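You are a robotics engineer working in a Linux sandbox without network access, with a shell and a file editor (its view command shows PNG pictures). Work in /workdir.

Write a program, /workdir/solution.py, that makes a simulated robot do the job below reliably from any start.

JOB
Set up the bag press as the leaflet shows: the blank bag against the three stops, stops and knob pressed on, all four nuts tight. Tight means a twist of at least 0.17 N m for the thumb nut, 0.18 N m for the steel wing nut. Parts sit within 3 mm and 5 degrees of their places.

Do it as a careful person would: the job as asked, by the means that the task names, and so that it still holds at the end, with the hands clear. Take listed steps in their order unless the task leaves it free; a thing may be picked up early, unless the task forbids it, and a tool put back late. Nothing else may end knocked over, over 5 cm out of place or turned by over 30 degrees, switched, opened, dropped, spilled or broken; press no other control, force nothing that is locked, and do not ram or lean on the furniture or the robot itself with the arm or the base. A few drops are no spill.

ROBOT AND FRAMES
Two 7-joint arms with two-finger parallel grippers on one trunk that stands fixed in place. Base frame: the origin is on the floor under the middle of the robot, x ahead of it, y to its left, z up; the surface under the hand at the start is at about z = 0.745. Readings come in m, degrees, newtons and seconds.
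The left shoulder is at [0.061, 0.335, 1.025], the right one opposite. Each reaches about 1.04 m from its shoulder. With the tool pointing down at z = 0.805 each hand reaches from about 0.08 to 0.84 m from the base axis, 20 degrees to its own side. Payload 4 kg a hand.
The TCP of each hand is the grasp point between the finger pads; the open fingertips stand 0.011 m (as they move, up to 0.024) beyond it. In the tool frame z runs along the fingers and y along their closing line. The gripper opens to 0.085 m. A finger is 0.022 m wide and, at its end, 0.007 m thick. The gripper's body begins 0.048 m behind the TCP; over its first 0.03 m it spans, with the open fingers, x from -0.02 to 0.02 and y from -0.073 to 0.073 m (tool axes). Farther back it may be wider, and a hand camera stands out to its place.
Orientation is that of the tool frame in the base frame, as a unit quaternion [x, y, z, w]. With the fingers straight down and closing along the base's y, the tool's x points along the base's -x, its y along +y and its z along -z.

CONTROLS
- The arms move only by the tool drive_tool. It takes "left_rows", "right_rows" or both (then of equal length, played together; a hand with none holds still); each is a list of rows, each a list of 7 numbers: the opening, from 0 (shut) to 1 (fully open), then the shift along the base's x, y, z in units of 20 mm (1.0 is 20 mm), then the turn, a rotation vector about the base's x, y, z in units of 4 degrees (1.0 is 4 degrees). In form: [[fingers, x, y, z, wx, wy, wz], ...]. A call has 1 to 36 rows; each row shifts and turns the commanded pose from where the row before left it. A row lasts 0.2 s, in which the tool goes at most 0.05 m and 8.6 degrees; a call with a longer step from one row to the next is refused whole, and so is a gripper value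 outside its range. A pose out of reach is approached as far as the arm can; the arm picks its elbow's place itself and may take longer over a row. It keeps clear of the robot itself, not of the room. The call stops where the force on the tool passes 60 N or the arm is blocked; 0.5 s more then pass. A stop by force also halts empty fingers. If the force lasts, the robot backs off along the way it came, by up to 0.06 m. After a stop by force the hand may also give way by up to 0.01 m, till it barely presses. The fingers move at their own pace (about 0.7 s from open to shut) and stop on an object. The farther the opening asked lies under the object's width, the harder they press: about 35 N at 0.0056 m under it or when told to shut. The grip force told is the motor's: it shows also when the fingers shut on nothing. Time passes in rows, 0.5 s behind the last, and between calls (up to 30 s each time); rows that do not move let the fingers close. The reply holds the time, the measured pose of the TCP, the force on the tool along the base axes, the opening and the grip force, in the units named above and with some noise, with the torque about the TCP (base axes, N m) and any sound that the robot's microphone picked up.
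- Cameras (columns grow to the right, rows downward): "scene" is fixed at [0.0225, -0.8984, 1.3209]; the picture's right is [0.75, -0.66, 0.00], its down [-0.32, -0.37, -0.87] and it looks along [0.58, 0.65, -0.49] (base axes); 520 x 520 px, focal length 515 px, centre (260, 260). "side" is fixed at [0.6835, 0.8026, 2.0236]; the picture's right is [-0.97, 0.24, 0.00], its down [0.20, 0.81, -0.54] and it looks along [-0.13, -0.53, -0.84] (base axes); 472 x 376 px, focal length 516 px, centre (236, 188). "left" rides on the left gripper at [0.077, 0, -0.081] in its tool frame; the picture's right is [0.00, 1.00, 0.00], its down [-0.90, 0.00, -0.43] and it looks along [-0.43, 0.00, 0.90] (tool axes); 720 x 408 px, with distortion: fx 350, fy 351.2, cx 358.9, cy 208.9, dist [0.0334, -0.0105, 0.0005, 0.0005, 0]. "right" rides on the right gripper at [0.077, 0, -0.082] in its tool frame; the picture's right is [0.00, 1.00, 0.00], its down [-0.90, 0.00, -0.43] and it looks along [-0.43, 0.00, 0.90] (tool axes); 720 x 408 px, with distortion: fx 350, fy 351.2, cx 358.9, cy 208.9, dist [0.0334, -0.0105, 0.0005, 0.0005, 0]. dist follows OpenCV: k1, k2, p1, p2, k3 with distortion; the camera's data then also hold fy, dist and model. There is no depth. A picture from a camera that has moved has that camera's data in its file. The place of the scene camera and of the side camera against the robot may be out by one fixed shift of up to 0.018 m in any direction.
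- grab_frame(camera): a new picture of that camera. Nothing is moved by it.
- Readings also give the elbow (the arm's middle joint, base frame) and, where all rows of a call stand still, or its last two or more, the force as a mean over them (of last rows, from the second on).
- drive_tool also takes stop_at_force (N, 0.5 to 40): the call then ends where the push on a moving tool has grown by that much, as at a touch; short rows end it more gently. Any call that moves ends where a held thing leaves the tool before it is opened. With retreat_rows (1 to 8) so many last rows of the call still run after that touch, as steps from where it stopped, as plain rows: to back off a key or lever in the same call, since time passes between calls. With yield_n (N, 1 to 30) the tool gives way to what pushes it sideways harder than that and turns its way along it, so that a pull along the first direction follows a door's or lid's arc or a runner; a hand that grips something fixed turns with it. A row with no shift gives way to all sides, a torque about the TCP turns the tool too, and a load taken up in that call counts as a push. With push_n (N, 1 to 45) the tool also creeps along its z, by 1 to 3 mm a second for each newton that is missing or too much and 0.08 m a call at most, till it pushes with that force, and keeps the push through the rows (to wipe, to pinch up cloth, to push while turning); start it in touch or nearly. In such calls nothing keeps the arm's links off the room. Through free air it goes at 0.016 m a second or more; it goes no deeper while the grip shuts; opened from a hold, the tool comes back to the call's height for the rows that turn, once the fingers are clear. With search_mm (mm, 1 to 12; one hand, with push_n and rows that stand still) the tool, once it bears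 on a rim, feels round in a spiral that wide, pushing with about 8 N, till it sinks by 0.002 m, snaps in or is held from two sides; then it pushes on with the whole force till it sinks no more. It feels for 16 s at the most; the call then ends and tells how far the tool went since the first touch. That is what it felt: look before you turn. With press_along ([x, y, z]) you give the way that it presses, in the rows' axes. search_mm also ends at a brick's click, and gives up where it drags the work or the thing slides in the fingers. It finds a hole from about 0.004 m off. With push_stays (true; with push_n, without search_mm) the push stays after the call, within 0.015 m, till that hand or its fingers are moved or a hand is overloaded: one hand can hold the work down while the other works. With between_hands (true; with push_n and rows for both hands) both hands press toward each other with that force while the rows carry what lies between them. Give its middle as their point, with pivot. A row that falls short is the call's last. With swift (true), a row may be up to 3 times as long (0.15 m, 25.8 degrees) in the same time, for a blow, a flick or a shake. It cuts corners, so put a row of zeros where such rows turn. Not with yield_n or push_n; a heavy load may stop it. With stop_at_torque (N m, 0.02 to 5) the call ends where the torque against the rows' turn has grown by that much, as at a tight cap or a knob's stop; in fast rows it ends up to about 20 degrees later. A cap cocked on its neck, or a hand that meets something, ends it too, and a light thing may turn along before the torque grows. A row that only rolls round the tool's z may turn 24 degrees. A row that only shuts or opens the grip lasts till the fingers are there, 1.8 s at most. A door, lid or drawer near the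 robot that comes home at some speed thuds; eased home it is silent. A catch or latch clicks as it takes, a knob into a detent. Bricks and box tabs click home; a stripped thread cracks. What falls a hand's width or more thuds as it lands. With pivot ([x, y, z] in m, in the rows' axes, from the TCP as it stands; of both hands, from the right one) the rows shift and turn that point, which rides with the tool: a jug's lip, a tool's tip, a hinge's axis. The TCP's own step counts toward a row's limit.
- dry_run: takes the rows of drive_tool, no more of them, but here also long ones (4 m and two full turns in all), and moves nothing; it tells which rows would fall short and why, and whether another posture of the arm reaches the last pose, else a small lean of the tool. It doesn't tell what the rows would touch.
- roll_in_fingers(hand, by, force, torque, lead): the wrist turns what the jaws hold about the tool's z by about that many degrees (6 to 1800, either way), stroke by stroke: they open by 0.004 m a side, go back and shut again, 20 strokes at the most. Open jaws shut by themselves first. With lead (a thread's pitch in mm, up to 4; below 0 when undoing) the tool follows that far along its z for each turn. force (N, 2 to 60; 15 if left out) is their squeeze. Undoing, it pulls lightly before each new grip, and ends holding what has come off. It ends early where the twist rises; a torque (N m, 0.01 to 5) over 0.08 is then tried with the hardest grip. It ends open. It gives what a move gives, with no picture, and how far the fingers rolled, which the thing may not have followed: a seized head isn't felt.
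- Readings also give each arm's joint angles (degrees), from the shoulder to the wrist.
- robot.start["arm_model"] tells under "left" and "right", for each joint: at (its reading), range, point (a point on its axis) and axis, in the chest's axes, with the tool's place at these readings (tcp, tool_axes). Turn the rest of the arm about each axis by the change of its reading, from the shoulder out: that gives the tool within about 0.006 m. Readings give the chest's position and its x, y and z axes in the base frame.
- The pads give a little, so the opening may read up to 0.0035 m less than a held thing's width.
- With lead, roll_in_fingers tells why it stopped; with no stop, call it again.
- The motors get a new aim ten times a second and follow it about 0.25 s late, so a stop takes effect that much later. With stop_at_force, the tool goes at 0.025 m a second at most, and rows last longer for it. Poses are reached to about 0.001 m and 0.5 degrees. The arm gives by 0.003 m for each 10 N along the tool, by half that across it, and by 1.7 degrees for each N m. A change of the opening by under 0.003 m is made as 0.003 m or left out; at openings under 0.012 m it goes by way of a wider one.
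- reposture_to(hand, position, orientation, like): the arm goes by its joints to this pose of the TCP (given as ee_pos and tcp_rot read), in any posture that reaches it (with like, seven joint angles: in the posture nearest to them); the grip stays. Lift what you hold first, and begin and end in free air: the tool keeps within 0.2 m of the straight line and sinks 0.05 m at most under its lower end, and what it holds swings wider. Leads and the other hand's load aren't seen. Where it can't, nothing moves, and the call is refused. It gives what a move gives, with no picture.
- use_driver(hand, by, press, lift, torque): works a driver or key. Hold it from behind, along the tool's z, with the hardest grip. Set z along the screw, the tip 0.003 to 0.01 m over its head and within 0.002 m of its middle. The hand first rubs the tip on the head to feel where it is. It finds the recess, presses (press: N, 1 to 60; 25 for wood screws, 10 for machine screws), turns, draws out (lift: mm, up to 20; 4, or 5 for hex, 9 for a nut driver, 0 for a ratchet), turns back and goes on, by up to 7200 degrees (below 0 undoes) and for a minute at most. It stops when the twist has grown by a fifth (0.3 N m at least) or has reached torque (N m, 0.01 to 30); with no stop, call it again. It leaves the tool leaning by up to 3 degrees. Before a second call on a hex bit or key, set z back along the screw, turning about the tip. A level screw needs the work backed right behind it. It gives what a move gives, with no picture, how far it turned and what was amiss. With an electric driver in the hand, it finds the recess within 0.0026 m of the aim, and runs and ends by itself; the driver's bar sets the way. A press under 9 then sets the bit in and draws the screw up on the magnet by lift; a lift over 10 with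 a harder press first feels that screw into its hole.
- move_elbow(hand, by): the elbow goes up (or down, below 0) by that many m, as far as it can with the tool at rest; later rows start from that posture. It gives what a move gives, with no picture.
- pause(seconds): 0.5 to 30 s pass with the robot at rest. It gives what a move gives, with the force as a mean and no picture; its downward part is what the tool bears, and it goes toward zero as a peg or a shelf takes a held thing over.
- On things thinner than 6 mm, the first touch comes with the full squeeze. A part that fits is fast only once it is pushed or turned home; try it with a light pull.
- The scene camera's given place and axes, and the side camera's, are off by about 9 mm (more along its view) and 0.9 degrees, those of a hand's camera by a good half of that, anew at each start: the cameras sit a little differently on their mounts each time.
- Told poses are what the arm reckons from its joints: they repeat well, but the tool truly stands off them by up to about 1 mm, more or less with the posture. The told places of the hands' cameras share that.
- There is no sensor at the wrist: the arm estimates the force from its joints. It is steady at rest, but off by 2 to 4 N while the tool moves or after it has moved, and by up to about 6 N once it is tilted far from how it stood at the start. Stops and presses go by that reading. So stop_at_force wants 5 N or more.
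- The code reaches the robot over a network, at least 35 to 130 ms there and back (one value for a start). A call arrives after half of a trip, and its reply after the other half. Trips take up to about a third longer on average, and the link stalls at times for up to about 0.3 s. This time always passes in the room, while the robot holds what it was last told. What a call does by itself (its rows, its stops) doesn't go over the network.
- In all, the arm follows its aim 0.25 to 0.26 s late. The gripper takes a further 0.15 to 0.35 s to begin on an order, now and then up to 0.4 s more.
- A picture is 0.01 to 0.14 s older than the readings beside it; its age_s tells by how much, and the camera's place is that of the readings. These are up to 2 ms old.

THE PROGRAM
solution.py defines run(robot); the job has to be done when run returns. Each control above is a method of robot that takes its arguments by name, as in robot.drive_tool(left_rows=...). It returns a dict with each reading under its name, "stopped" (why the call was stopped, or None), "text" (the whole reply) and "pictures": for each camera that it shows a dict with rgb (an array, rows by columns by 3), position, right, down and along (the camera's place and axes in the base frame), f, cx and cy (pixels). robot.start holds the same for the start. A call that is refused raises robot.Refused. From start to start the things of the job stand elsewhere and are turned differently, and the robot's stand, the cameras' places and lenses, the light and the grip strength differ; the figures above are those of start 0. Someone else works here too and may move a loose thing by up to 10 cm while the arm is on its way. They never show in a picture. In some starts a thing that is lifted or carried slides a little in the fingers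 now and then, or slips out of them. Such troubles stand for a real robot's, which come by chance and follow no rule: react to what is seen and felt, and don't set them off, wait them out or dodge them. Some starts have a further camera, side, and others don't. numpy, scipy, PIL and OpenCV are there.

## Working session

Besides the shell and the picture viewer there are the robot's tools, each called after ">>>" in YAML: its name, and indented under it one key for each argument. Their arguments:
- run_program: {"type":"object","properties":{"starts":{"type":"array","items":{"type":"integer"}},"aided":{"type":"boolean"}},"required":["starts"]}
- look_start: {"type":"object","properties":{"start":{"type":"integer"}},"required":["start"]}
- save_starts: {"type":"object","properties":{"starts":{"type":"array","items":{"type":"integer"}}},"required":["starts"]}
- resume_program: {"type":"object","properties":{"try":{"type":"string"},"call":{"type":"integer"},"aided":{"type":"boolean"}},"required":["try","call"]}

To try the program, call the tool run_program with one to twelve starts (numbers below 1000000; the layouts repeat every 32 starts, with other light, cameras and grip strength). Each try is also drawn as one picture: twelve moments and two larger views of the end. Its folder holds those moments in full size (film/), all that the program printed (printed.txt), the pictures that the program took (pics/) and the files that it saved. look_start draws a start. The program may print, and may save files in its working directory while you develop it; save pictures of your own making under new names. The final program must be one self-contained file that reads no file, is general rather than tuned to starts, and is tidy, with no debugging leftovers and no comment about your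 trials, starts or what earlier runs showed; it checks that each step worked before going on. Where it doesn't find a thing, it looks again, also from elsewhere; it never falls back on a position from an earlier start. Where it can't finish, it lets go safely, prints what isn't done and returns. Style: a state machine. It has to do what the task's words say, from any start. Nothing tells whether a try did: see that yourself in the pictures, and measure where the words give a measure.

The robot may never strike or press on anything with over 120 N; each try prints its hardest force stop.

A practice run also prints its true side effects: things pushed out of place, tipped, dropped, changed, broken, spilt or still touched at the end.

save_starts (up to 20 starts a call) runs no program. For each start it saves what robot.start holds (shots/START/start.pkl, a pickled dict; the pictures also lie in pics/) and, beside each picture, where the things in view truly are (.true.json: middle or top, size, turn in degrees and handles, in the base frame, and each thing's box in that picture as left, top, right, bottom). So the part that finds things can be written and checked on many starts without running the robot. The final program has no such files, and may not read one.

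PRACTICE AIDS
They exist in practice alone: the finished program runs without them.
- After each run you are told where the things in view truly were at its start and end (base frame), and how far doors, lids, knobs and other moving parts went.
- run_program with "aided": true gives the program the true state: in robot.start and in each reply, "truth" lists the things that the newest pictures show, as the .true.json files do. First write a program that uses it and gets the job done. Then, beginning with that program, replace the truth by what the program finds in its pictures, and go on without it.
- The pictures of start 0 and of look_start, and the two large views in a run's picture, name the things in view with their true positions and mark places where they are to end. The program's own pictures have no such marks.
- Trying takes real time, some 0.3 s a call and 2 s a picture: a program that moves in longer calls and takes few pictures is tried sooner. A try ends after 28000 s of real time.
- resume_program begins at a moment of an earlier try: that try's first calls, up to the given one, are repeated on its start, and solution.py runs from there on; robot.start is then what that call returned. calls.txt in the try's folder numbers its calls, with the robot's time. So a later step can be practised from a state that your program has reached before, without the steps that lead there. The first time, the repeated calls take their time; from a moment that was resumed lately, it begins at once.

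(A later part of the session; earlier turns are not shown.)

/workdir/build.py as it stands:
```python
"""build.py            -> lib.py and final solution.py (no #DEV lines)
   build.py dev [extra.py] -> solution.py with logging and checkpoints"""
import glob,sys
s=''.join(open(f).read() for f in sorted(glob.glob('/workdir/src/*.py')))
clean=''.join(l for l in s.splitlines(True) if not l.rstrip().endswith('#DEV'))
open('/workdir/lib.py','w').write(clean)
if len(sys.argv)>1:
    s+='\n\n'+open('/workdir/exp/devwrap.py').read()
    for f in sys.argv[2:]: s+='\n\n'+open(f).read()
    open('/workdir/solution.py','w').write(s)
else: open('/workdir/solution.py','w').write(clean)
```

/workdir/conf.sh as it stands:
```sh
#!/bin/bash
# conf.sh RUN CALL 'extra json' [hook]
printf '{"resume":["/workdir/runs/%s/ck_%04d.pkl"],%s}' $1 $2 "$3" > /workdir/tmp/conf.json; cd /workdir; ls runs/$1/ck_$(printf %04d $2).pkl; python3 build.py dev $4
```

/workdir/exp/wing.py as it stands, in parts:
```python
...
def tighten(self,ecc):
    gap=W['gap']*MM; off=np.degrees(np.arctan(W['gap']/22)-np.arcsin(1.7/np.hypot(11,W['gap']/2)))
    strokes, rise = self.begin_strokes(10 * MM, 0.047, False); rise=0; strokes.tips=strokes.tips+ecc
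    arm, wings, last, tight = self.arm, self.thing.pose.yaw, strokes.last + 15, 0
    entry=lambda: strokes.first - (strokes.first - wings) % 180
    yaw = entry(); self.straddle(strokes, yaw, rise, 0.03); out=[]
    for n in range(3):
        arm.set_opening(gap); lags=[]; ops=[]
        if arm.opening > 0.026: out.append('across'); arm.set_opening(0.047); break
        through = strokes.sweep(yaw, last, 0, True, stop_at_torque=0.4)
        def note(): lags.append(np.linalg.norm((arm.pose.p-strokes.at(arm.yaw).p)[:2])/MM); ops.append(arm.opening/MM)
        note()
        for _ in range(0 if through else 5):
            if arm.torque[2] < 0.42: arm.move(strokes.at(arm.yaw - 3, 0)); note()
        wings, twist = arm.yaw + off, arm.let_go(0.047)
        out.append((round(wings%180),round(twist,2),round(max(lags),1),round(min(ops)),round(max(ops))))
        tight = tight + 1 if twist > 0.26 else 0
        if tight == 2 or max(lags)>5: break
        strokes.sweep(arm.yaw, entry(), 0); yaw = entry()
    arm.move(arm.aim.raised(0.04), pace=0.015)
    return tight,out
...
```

>>> resume_program:
  try: "057_start371"
  call: 336

```text
start 371: the program ran to its end; ended at 1861 s after 642 calls; force stops 0; side effects: none; picture: runs/058_start371/film.png
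truly, at the start (base frame, m): screen rest middle [0.608, -0.178, 0.765], turned -97.0 degrees; screen rest middle [0.434, -0.447, 0.765], turned 152.0 degrees; hinge block middle [0.535, -0.243, 0.764], turned 161.0 degrees; hinge block middle [0.299, -0.074, 0.76], turned -177.0 degrees; hinge bar middle [0.588, 0.332, 0.776], turned -90.0 degrees; hinge keeper middle [0.739, -0.29, 0.758], turned -68.0 degrees; hinge keeper middle [0.591, -0.374, 0.758], turned -130.0 degrees; flat paper bag middle [0.654, 0.34, 0.815], turned -90.0 degrees; small printing screen middle [0.445, 0.332, 0.768], turned -90.0 degrees; clamp jaw middle [0.479, -0.332, 0.759], turned -90.0 degrees; clamp jaw middle [0.479, -0.394, 0.759], turned -90.0 degrees; small squeegee middle [0.663, -0.418, 0.787], turned 67.0 degrees; register stop middle [0.351, -0.225, 0.763], turned -94.0 degrees; register stop middle [0.336, -0.285, 0.763], turned 173.0 degrees; register stop middle [0.339, -0.344, 0.763], turned 108.0 degrees; thumb nut middle [0.417, -0.195, 0.762], turned -90.0 degrees
truly, at the end (base frame, m): screen rest middle [0.402, 0.105, 0.783], turned -89.0 degrees; screen rest middle [0.403, -0.061, 0.783], turned -90.0 degrees; hinge block middle [0.616, 0.142, 0.782], turned -91.0 degrees; hinge block middle [0.618, -0.095, 0.782], turned -90.0 degrees; hinge bar middle [0.591, 0.024, 0.794], turned -89.0 degrees; hinge keeper middle [0.739, -0.29, 0.758], turned -68.0 degrees; hinge keeper middle [0.591, -0.374, 0.758], turned -130.0 degrees; flat paper bag middle [0.654, 0.34, 0.815], turned -90.0 degrees; small printing screen middle [0.498, 0.024, 0.789], turned -89.0 degrees; clamp jaw middle [0.594, 0.08, 0.795], turned -90.0 degrees; clamp jaw middle [0.597, -0.031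, 0.795], turned -88.0 degrees; small squeegee middle [0.663, -0.418, 0.787], turned 67.0 degrees; register stop middle [0.351, -0.225, 0.763], turned -94.0 degrees; register stop middle [0.336, -0.285, 0.763], turned 173.0 degrees; register stop middle [0.339, -0.344, 0.763], turned 108.0 degrees; thumb nut middle [0.417, -0.195, 0.762], turned -90.0 degrees
 0] 2 [(141, np.float64(0.71), np.float64(1.0), 17, 20), (137, np.float64(0.8), np.float64(1.1), 19, 20)]
(10, 0, 20, 12) 45 [0, 0] 2 [(149, np.float64(0.05), np.float64(3.8), 15, 22), (125, np.float64(0.58), np.float64(2.8), 20, 22), (120, np.float64(0.59), np.float64(2.7), 22, 23)]
(9, 9, 20, 12) 45 [0, 0] 2 [(153, np.float64(-0.02), np.float64(2.0), 20, 21), (139, np.float64(0.67), np.float64(4.7), 19, 23), (127, np.float64(0.53), np.float64(6.5), 22, 24)]
(9, 9, 17, 12) 45 [0, 0] 2 [(157, np.float64(0.68), np.float64(1.4), 15, 20), (141, np.float64(0.68), np.float64(3.4), 18, 20)]
(10, 0, 20, 12) 90 [0, 0] 2 [(157, np.float64(0.03), np.float64(1.2), 19, 21), (130, np.float64(0.76), np.float64(1.8), 17, 22), (119, np.float64(0.89), np.float64(1.8), 22, 24)]
(9, 9, 20, 12) 90 [0, 0] 2 [(154, np.float64(0.66), np.float64(2.1), 16, 21), (135, np.float64(0.66), np.float64(3.2), 17, 21)]
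(9, 9, 17, 12) 90 [0, 0] 2 [(151, np.float64(0.05), np.float64(1.4), 15, 27), (143, np.float64(0.6), np.float64(0.8), 18, 18), (130, np.float64(0.76), np.float64(0.3), 19, 20)]
(10, 0, 20, 12) 135 [0, 0] 2 [(152, np.float64(0.47), np.float64(0.8), 19, 21), (149, np.float64(0.69), np.float64(0.8), 18, 18)]
(9, 9, 20, 12) 135 [0, 0] 2 [(144, np.float64(0.67), np.float64(2.1), 14, 21), (129, np.float64(0.52), np.float64(1.2), 21, 27)]
(9, 9, 17, 12) 135 [0, 0] 2 [(144, np.float64(0.46), np.float64(1.2), 16, 19), (131, np.float64(0.74), np.float64(0.4), 18, 20)]
(10, 0, 20, 12) 0 [1.5, 0] 2 [(145, np.float64(0.62), np.float64(1.5), 17, 22), (127, np.float64(0.61), np.float64(2.9), 22, 22)]
(9, 9, 20, 12) 0 [1.5, 0] 2 [(145, np.float64(0.44), np.float64(2.7), 18, 23), (120, np.float64(0.6), np.float64(6.0), 26, 26)]
(9, 9, 17, 12) 0 [1.5, 0] 2 [(152, np.float64(0.56), np.float64(1.3), 18, 26), (139, np.float64(0.6), np.float64(1.9), 18, 20)]
(10, 0, 20, 12) 90 [0, 1.5] 1 [(152, np.float64(-0.02), np.float64(0.7), 20, 21), (108, np.float64(0.03), np.float64(3.8), 20, 20), (132, np.float64(0.81), np.float64(2.5), 17, 23)]
(9, 9, 20, 12) 90 [0, 1.5] 2 [(160, np.float64(0.46), np.float64(1.2), 20, 21), (138, np.float64(0.69), np.float64(0.9), 17, 22)]
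(9, 9, 17, 12) 90 [0, 1.5] 2 [(150, np.float64(0.74), np.float64(1.0), 16, 20), (132, np.float64(0.95), np.float64(2.0), 16, 18)]
trouble the arm found no way
trouble the arm found no way
trouble the arm found no way
trouble the arm found no way
trouble the arm found no way
trouble the arm found no way
left 1 t 1861 real 1230 calls 978
```

```bash
cd /workdir && sed -i 's/out.append((round(wings%180),round(twist,2),round(max(lags),1)/out.append((round(wings%180),round(float(twist),2),round(float(max(lags)),1)/' exp/wing.py && ./conf.sh 057_start371 336 '"real":1700,"troubles":99,"keep_steps":1,"configs":[[9,9,17,12],[10,4,17,12],[9,6,16,12],[9,6,17,0]],"cases":[[45,[1.5,1.5]],[45,[-1.5,-1.5]],[20,[-1.5,1.5]],[110,[1.5,-1.5]],[70,[-2,0]],[-20,[0,-2]]]' exp/wing.py
```

```text
runs/057_start371/ck_0336.pkl
```

>>> resume_program:
  try: "057_start371"
  call: 336

```text
start 371: the program ran to its end; ended at 1858 s after 667 calls; force stops 0; side effects: none; picture: runs/059_start371/film.png
truly, at the start (base frame, m): screen rest middle [0.608, -0.178, 0.765], turned -97.0 degrees; screen rest middle [0.434, -0.447, 0.765], turned 152.0 degrees; hinge block middle [0.535, -0.243, 0.764], turned 161.0 degrees; hinge block middle [0.299, -0.074, 0.76], turned -177.0 degrees; hinge bar middle [0.588, 0.332, 0.776], turned -90.0 degrees; hinge keeper middle [0.739, -0.29, 0.758], turned -68.0 degrees; hinge keeper middle [0.591, -0.374, 0.758], turned -130.0 degrees; flat paper bag middle [0.654, 0.34, 0.815], turned -90.0 degrees; small printing screen middle [0.445, 0.332, 0.768], turned -90.0 degrees; clamp jaw middle [0.479, -0.332, 0.759], turned -90.0 degrees; clamp jaw middle [0.479, -0.394, 0.759], turned -90.0 degrees; small squeegee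 middle [0.663, -0.418, 0.787], turned 67.0 degrees; register stop middle [0.351, -0.225, 0.763], turned -94.0 degrees; register stop middle [0.336, -0.285, 0.763], turned 173.0 degrees; register stop middle [0.339, -0.344, 0.763], turned 108.0 degrees; thumb nut middle [0.417, -0.195, 0.762], turned -90.0 degrees
truly, at the end (base frame, m): screen rest middle [0.401, 0.102, 0.783], turned -90.0 degrees; screen rest middle [0.4, -0.064, 0.783], turned -90.0 degrees; hinge block middle [0.616, 0.136, 0.782], turned -90.0 degrees; hinge block middle [0.614, -0.1, 0.782], turned -87.0 degrees; hinge bar middle [0.59, 0.016, 0.794], turned -91.0 degrees; hinge keeper middle [0.739, -0.29, 0.758], turned -68.0 degrees; hinge keeper middle [0.591, -0.374, 0.758], turned -130.0 degrees; flat paper bag middle [0.654, 0.34, 0.815], turned -90.0 degrees; small printing screen middle [0.496, 0.017, 0.789], turned -90.0 degrees; clamp jaw middle [0.594, 0.071, 0.795], turned -91.0 degrees; clamp jaw middle [0.593, -0.039, 0.795], turned -89.0 degrees; small squeegee middle [0.663, -0.418, 0.787], turned 67.0 degrees; register stop middle [0.351, -0.225, 0.763], turned -94.0 degrees; register stop middle [0.336, -0.285, 0.763], turned 173.0 degrees; register stop middle [0.339, -0.344, 0.763], turned 108.0 degrees; thumb nut middle [0.417, -0.195, 0.762], turned -90.0 degrees
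(9, 9, 17, 12) 45 [1.5, 1.5] 2 [(160, 0.22, 2.8, 16, 18), (146, 0.67, 2.2, 19, 20), (143, 0.67, 2.2, 19, 20)]
(10, 4, 17, 12) 45 [1.5, 1.5] 2 [(151, 0.5, 2.3, 17, 21), (140, 0.76, 1.6, 18, 20)]
(9, 6, 16, 12) 45 [1.5, 1.5] 2 [(148, 0.57, 2.0, 17, 24), (145, 0.65, 2.1, 18, 18)]
(9, 6, 17, 0) 45 [1.5, 1.5] 2 [(160, 0.43, 1.9, 17, 18), (147, 0.57, 2.3, 14, 18)]
(9, 9, 17, 12) 45 [-1.5, -1.5] 2 [(156, 0.16, 2.7, 16, 19), (150, 0.77, 4.2, 16, 16), (141, 0.74, 3.1, 20, 20)]
(10, 4, 17, 12) 45 [-1.5, -1.5] 2 [(148, 0.54, 2.6, 17, 20), (134, 0.62, 5.5, 18, 26)]
(9, 6, 16, 12) 45 [-1.5, -1.5] 0 [(145, 0.19, 5.2, 9, 18)]
(9, 6, 17, 0) 45 [-1.5, -1.5] 2 [(146, 0.47, 3.2, 14, 19), (125, 0.68, 3.8, 17, 20)]
(9, 9, 17, 12) 20 [-1.5, 1.5] 0 [(148, 0.45, 2.3, 15, 18), (115, 0.17, 7.4, 16, 17)]
(10, 4, 17, 12) 20 [-1.5, 1.5] 2 [(150, 0.29, 2.4, 15, 20), (139, 0.74, 3.5, 18, 20)]
(9, 6, 16, 12) 20 [-1.5, 1.5] 2 [(156, 0.51, 0.7, 17, 17), (145, 0.7, 1.7, 18, 19)]
(9, 6, 17, 0) 20 [-1.5, 1.5] 2 [(143, 0.58, 0.7, 14, 19), (135, 0.87, 1.9, 18, 19)]
(9, 9, 17, 12) 110 [1.5, -1.5] 2 [(150, 0.11, 0.5, 16, 20), (136, 0.64, 1.0, 14, 19), (115, 0.78, 0.6, 17, 20)]
(10, 4, 17, 12) 110 [1.5, -1.5] 1 [(147, 0.82, 1.6, 16, 21), (120, -0.01, 4.8, 16, 17), (128, 0.83, 4.7, 18, 19)]
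(9, 6, 16, 12) 110 [1.5, -1.5] 2 [(132, 0.86, 1.4, 15, 25), (122, 0.96, 0.8, 18, 19)]
(9, 6, 17, 0) 110 [1.5, -1.5] 2 [(155, 0.48, 0.2, 16, 18), (150, 0.63, 0.3, 18, 18)]
(9, 9, 17, 12) 70 [-2, 0] 2 [(151, 0.37, 4.1, 16, 19), (127, 0.5, 6.3, 21, 23)]
(10, 4, 17, 12) 70 [-2, 0] 2 [(148, 0.49, 3.0, 15, 20), (145, 0.59, 3.2, 20, 20)]
(9, 6, 16, 12) 70 [-2, 0] 2 [(153, 0.69, 2.3, 15, 19), (126, 0.47, 6.3, 19, 22)]
(9, 6, 17, 0) 70 [-2, 0] 2 [(142, 0.53, 1.4, 18, 26), (130, 0.45, 1.5, 18, 23)]
(9, 9, 17, 12) -20 [0, -2] 2 [(151, 0.5, 2.2, 14, 19), (143, 0.79, 1.6, 16, 25)]
(10, 4, 17, 12) -20 [0, -2] 2 [(151, 0.63, 3.1, 15, 17), (134, 0.93, 1.4, 17, 19)]
(9, 6, 16, 12) -20 [0, -2] 2 [(161, 0.49, 2.7, 14, 14), (150, 0.75, 2.7, 17, 17)]
(9, 6, 17, 0) -20 [0, -2] 2 [(142, 0.55, 2.0, 19, 19), (129, 0.77, 1.7, 17, 18)]
left 1 t 1858 real 1322 calls 1003
```

```bash
cd /workdir; for s in 368; do echo == $s; sed -n '/stroke 0.362 129.2/,$p' runs/057_start$s/log.txt | grep -v "^      [a-z' ]* \[" | cut -c1-170 | head -70; done; echo == 372;  sed -n '/^screw_wing_nut/,$p' runs/057_start372/log.txt | grep -v "^      [a-z' ]* \[" | grep -v "twist -\?0\(.0.\)\?$" | cut -c1-150 | head -90
```

```text
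== 368
   stroke 0.362 129.2 -121.4 [-0.075 0.075 -0.56] [1.4 -1.1 -0.1] [0.15 0.24 0] 
      twist 0.08
   stroke -0.236 93.6 -121.4 [0.525 -0.725 0.002] [2.3 -1.8 -0.4] [0.08 0.11 -0.14] 
      twist 0.03
   MISS [-0.975 1.675 3.6] [0.538 0.109 0.32] [-1.2 1.4 3.8] 
   stroke -0.736 93.6 -121.4 [-0.175 -0.025 -1.198] [2.5 -0.8 0.3] [0.11 0.25 0] 
      twist 0.06
   MISS [-2.2 1.875 -0.898] [0.45 0.348 0.322] [-1.8 0.7 -1.3] 
   stroke -1.236 93.6 26.2 [0 0 0] [1 -0.2 -1.3] [0.02 0.07 -0.06] stopped in row 10 (right hand): the torque grew by the amoun
   MISS [3.2 3.3 3.4] [-0.097 -0.708 0.247] [10.2 4.6 -0.7] 
      on 0.19 0.02
   MISS [3.0 3.8 3.9] [0.233 -0.599 0.457] [10.3 6.4 -1.1] 
      on 0.12 0.02
   MISS [3.2 4.1 4.1] [-0.019 -0.952 0.271] [10.6 5.6 -0.1] 
      on 0.05 0.02
   MISS [3.5 3.7 4.5] [-0.018 -0.8 0.244] [9.5 5.3 1.4] 
      on 0 0.02
   MISS [2.1 3.2 4.2] [-0.108 -0.55 -0.001] [7.8 4.5 1.5] 
      on -0.1 0.02
      twist 0
   stroke -1.368 46.2 7.4 [0 0 0] [2.3 0.2 -1.1] [0.03 0.11 -0.07] stopped in row 6 (right hand): the torque grew by the amount
   MISS [1.525 2.1 4.3] [0.214 -0.298 -0.004] [6.2 3.3 1.7] 
      on 0 0.02
      on 0.02 0.02
      on -0.02 0.02
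      on -0.01 0.02
      on 0.01 0.02
      twist 0.18
   stroke -1.421 27.4 -121.4 [-0.875 -0.425 -0.398] [1.4 -1.3 -0.5] [0.18 0.17 -0.05] 
      twist 0.02
   MISS [-1.775 2.1 4.0] [0.154 -0.15 0.194] [-2.0 2.4 4.5] 
   stroke -1.736 93.6 -121.4 [-0.375 -0.925 -0.498] [2.4 -1.1 -1.5] [0.17 0.27 -0.07] 
      twist 0
   MISS [-4.4 3.0 -1.098] [0.133 0.177 0.284] [-3.2 1.4 -1.5] 
   stroke -2.2 93.6 9.0 [0 0 0] [0.5 -0.3 -0.3] [-0.02 0.04 -0.07] stopped in row 12 (right hand): the torque grew by the amoun
   MISS [7.9 -1.025 4.6] [0.084 -1.17 -0.05] [17.3 2.2 -1.3] 
      on 0.12 0.02
   MISS [8.1 -1.725 4.7] [0.198 -1.177 0.19] [17.0 1.9 0.8] 
      on 0.12 0.02
   MISS [9.4 -2.2 5.2] [0.121 -1.189 0.067] [18.7 1.3 0.1] 
      on 0.14 0.019
   MISS [8.7 -2.9 5.6] [0.004 -1.439 0.276] [18.6 1.4 0.3] 
      on 0.22 0.019
      on -0.03 0.019
      twist 0.11
   stroke -2.4 29.0 -121.4 [-0.275 0.375 -0.698] [2.6 -0.9 -0.5] [0.07 0.29 -0.12] 
      twist 0.01
   MISS [-3.1 4.1 4.8] [0.154 0.022 0.117] [-1.9 2.7 5.4] 
   stroke -2.7 93.6 -121.4 [-0.675 -0.425 0.502] [2.2 -0.1 0] [0.03 0.06 -0.17] 
      twist 0.03
   stroke -3.2 93.6 -121.4 [0.325 -0.025 0.502] [2.0 -1.2 -0.6] [0.22 0.07 -0.04] 
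      twist 0.02
   MISS [-3.2 4.2 4.6] [0.299 0.51 0.151] [-2.3 2.3 4.1] 
   stroke -3.7 93.6 -25.0 [0 0 0] [2.9 1 -1.8] [0.02 0.09 -0.04] stopped in row 16 (right hand): the torque grew by the amoun
   MISS [1.625 -1.925 3.7] [-0.16 -0.228 0.037] [6.2 -1 2.3] 
      on 0 0.02
   MISS [1.725 -1.725 3.8] [-0.333 -0.373 -0.089] [5.8 -0.8 3.4] 
      on -0.02 0.02
   MISS [1.725 -1.825 3.9] [0.056 -0.205 -0.146] [6.1 -0.4 2.6] 
      on -0.04 0.02
   MISS [1.225 -1.825 3.8] [-0.182 -0.219 -0.339] [5.9 -0.7 2.9] 
      on 0 0.02
   MISS [1.325 -2.1 3.8] [-0.047 -0.129 -0.237] [3.5 -0.9 3.0] 
      on -0.04 0.02
      twist -0.02
   MISS [-3.8 4.8 -0.298] [0.317 0.186 0.309] [-0.6 4.2 -1] 
   stroke -4.0 175.0 -121.4 [-0.375 -0.425 0.502] [2.1 -0.6 -0.9] [0.03 0.21 -0.1] 
      twist -0.04
   MISS [-3.8 3.8 -2.5] [-0.044 0.165 0.429] [-0.1 3.4 -0.8] 
   stroke -4.7 93.6 -121.4 [-0.275 -0.725 -0.798] [1.7 -0.5 -0.6] [0 0.09 -0.15] 
== 372
screw_wing_nut wing nut #331 t642 v58 right
   strokes right 12 200.6 -119.4 4.3
   stroke 4.3 179.9 -104.4 [1.033 -2.6 -0.295] [2.2 -1.4 -0.6] [0.16 0.25 0.02] 
   stroke 3.6 110.6 -104.4 [1.133 -2.1 -1.103] [1.6 0.2 0.4] [-0.13 -0.03 0.09] 
   stroke 3.1 110.6 -104.4 [0.833 -1.894 -0.903] [2.9 -0.3 -1.4] [0.1 0.38 -0.23] 
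   stroke 2.6 110.6 -104.4 [0.233 -1.894 -0.603] [-0.1 0.1 1.8] [0.09 -0.01 -0.03] 
   stroke 2.1 110.6 -104.4 [1.433 -1.894 -0.203] [0.3 -1.6 -0.4] [0.32 -0.14 -0.06] 
   stroke 1.603 110.6 -104.4 [1.233 -1.794 -0.503] [3.4 -0.3 0.1] [0.15 0.1 0.04] 
   stroke 1.103 110.6 -104.4 [1.133 -1.494 -0.203] [1.2 0.7 -0.9] [0.07 -0.01 0.07] 
   stroke 0.603 110.6 -104.4 [0.733 -2.3 -0.303] [0.8 1 -0.5] [-0.01 -0.14 -0.18] 
   stroke 0.103 110.6 -104.4 [1.433 -2.2 -0.603] [2.1 0.3 -0.7] [0.13 0.14 0.07] 
   stroke -0.397 110.6 -104.4 [1.433 -1.794 -0.899] [1.6 -1.1 0.4] [0.19 -0.14 0.1] 
   stroke -0.897 110.6 -104.4 [0.833 -1.694 -0.099] [4.1 -1.7 -1.7] [0.16 0.35 0.28] 
   stroke -1.397 110.6 -57.6 [0 0 0] [-0.1 1 -1.2] [-0.11 -0.05 0] stopped in row 23 (right hand): the torque grew by the amoun
      on 0.19 0.02
      on 0.21 0.021
   MISS [-3.3 3.0 0.901] [0.525 0.052 0.249] [-0.9 3.1 -2.1] 
      on 0.26 0.019
   MISS [-3.0 3.1 1.001] [0.539 0.207 0.352] [-2.6 1.9 -0.5] 
      on 0.4 0.02
   STOPPED stopped in row 1 (right hand): the held thing left the tool
      on 0.47 0.02
      twist 0.4
   stroke -1.806 143.2 31.1 [0 0 0] [0.2 0.1 -1.4] [0.1 -0.09 0.08] stopped in row 15 (right hand): the torque grew by the amoun
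   MISS [4.5 3.6 4.3] [0.239 -0.62 0.762] [11.5 8.2 3.2] 
      on 0.43 0.021
      twist 0.26
   STOPPED stopped in row 3 (right hand): the held thing left the tool
   stroke -2.0 63.1 47.6 [0 0 0] [1.6 -0.2 -1.4] [0.31 -0.14 -0.08] stopped in row 3 (right hand): the held thing left the tool;
      on -0.02 0.021
      on 0.05 0.021
   MISS [2.9 1.206 1.401] [0.267 -0.485 0.338] [9.2 5.0 -1.3] 
      on 0.13 0.021
   MISS [3.6 1.306 1.601] [0.055 -0.431 0.262] [7.5 4.4 -1.1] 
      on 0.1 0.021
   MISS [4.7 1.506 2.0] [0.06 -0.685 0.253] [10.2 6.3 -1.9] 
      on 0.22 0.021
      twist 0.16
   STOPPED stopped in row 1 (right hand): the held thing left the tool
   stroke -2.0 67.6 -24.4 [0 0 0] [0.8 -0.1 1.3] [-0.02 -0.08 0.1] stopped in row 14 (right hand): the torque grew by the amoun
   MISS [14.2 -8.3 6.2] [-0.303 -1.042 -0.76] [18.9 -7.6 4.5] 
      on 0.5 0.02
      twist 0.35
   MISS [-4.5 3.6 0.601] [0.227 0.184 0.51] [-3.5 2.8 -0.1] 
   stroke -2.2 187.6 -104.4 [-0.867 0.206 -0.499] [-0.5 -1 -3.1] [0.22 -0.18 0.06] 
   MISS [-4.3 9.1 4.3] [-0.788 0.042 -0.97] [-0.2 14.0 1] 
   stroke -2.9 110.6 -104.4 [0.133 0.406 0.701] [0.1 -1 -1.4] [0.24 -0.21 -0.1] 
   stroke -3.4 110.6 -104.4 [-0.467 0.206 0.301] [0.6 -0.2 -0.8] [0.09 -0.08 0.08] 
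   stroke -3.9 110.6 -104.4 [-0.467 -0.194 -0.099] [-0.5 -0.7 -1] [0.23 -0.01 0.05] 
   stroke -4.4 110.6 -104.4 [-0.267 0.106 -0.099] [-0.5 -0.9 -0.5] [0.17 0.03 -0.02] 
   stroke -4.9 110.6 -104.4 [-1.267 0.206 0.201] [0.9 -0.6 -0.2] [0.19 0.09 0.11] 
   TROUBLE it does not get tight
recover wing nut #440 t940 v58 right
choose wing nut #442 t942 v58 right
track_plate wing nut #442 t942 v58 right
   move_elbow 0.08
   plate [-8.0 -61.5 -0] -8.6 (0.284 0.98 0.548 0.98)
choose wing nut #447 t949 v58 right
inspect wing nut #447 t949 v58 right
   inspect wing nut ([1.842 0.691 -0.84] [0.506 -0.406 0.761] -150.7 90.0 1.085)
plan wing nut #451 t958 v59 right
   transfer right STAGE 5.3 w 38.1 pick [0.499 -0.394 0.777] 119.3 [-8.7 -4.9 0] put [0.504 -0.323 0.774] 119.3 [55.8 31.3 -0]
grasp wing nut #451 t958 v59 right
   pregrasp [0.1 0.955 -0] [-0 -0 0.056] (102.9 161.3) 0.627
   gripped 0.038 0.038 [0.883 0.513 1.296]
carry wing nut #457 t970 v60 right
   move_elbow 0.043
   held ([0.407 -0.012 0] [0 0.005 -0.001]) ([0.707 -0.011 -0.252] [0.001 1.273 -0.002]) (0.643 0.65)
set_down wing nut #460 t974 v61 right
   set down [-0.145 0.322 0.966] None
choose wing nut #464 t980 v61 right
inspect wing nut #464 t980 v61 right
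   move_elbow 0.027
   inspect wing nut ([0.878 -3.4 -2.6] [0.498 -0.314 0.754] 46.4 0 1.116)
plan wing nut #469 t990 v62 right
   transfer right final 0.626 w 15.0 pick [0.498 -0.314 0.784] 46.4 [0 -0 0] put [0.598 0.046 0.833] -8.6 [0 0 -0]
grasp wing nut #469 t990 v62 right
   pregrasp [1.1 -0.401 0] [-0 0 0.242] (89.8 122.8) 0.714
   gripped 0.015 0.015 [0.07 0.099 -0.191]
carry wing nut #475 t1000 v63 right
   held ([0.732 0.004 0] [0 -0 -0]) ([1.316 -0.005 -0.772] [0 1.104 -0]) (0.361 0.374)
   base [0.104 -2.1 0] 0.995
seat wing nut #477 t1003 v65 right
   seat [0.194 0.808 21.0] [0.123 0.106 -0.11] [-1 -0.7 1.4] stopped in row 4 (right hand): the force on the to
   seat [-1.106 1.008 18.5] [0.246 0.211 -0.11] [-0.4 1.9 2.3] stopped in row 4 (right hand): the force on the to
   seat [-1.006 0.808 18.6] [0.131 0.22 -0.11] [-1.4 1.6 3.0] stopped in row 4 (right hand): the force on the to
   seat [-1.006 0.708 18.5] [0.466 0.08 -0.11] [0.7 2.1 2.6] stopped in row 4 (right hand): the force on the to
   seat [-0.906 0.808 18.6] [0.105 -0.123 0.004] [-0.7 2.1 1.4] stopped in row 4 (right hand): the force on the to
   TROUBLE it does not go down
recover wing nut #484 t1012 v65 right
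```

```bash
cd /workdir && cat tmp/conf.json && wc -l src/*.py && cat build.py
```

```text
{"resume":["/workdir/runs/057_start371/ck_0336.pkl"],"real":1700,"troubles":99,"keep_steps":1,"configs":[[9,9,17,12],[10,4,17,12],[9,6,16,12],[9,6,17,0]],"cases":[[45,[1.5,1.5]],[45,[-1.5,-1.5]],[20,[-1.5,1.5]],[110,[1.5,-1.5]],[70,[-2,0]],[-20,[0,-2]]]}   426 src/a_geom.py
   113 src/b_shapes.py
   142 src/b_things.py
   181 src/c_arm.py
   125 src/d_calib.py
   220 src/e_find.py
   375 src/f_world.py
   398 src/g_plan.py
   727 src/h_job.py
  2707 total
"""build.py            -> lib.py and final solution.py (no #DEV lines)
   build.py dev [extra.py] -> solution.py with logging and checkpoints"""
import glob,sys
s=''.join(open(f).read() for f in sorted(glob.glob('/workdir/src/*.py')))
clean=''.join(l for l in s.splitlines(True) if not l.rstrip().endswith('#DEV'))
open('/workdir/lib.py','w').write(clean)
if len(sys.argv)>1:
    s+='\n\n'+open('/workdir/exp/devwrap.py').read()
    for f in sys.argv[2:]: s+='\n\n'+open(f).read()
    open('/workdir/solution.py','w').write(s)
else: open('/workdir/solution.py','w').write(clean)
```

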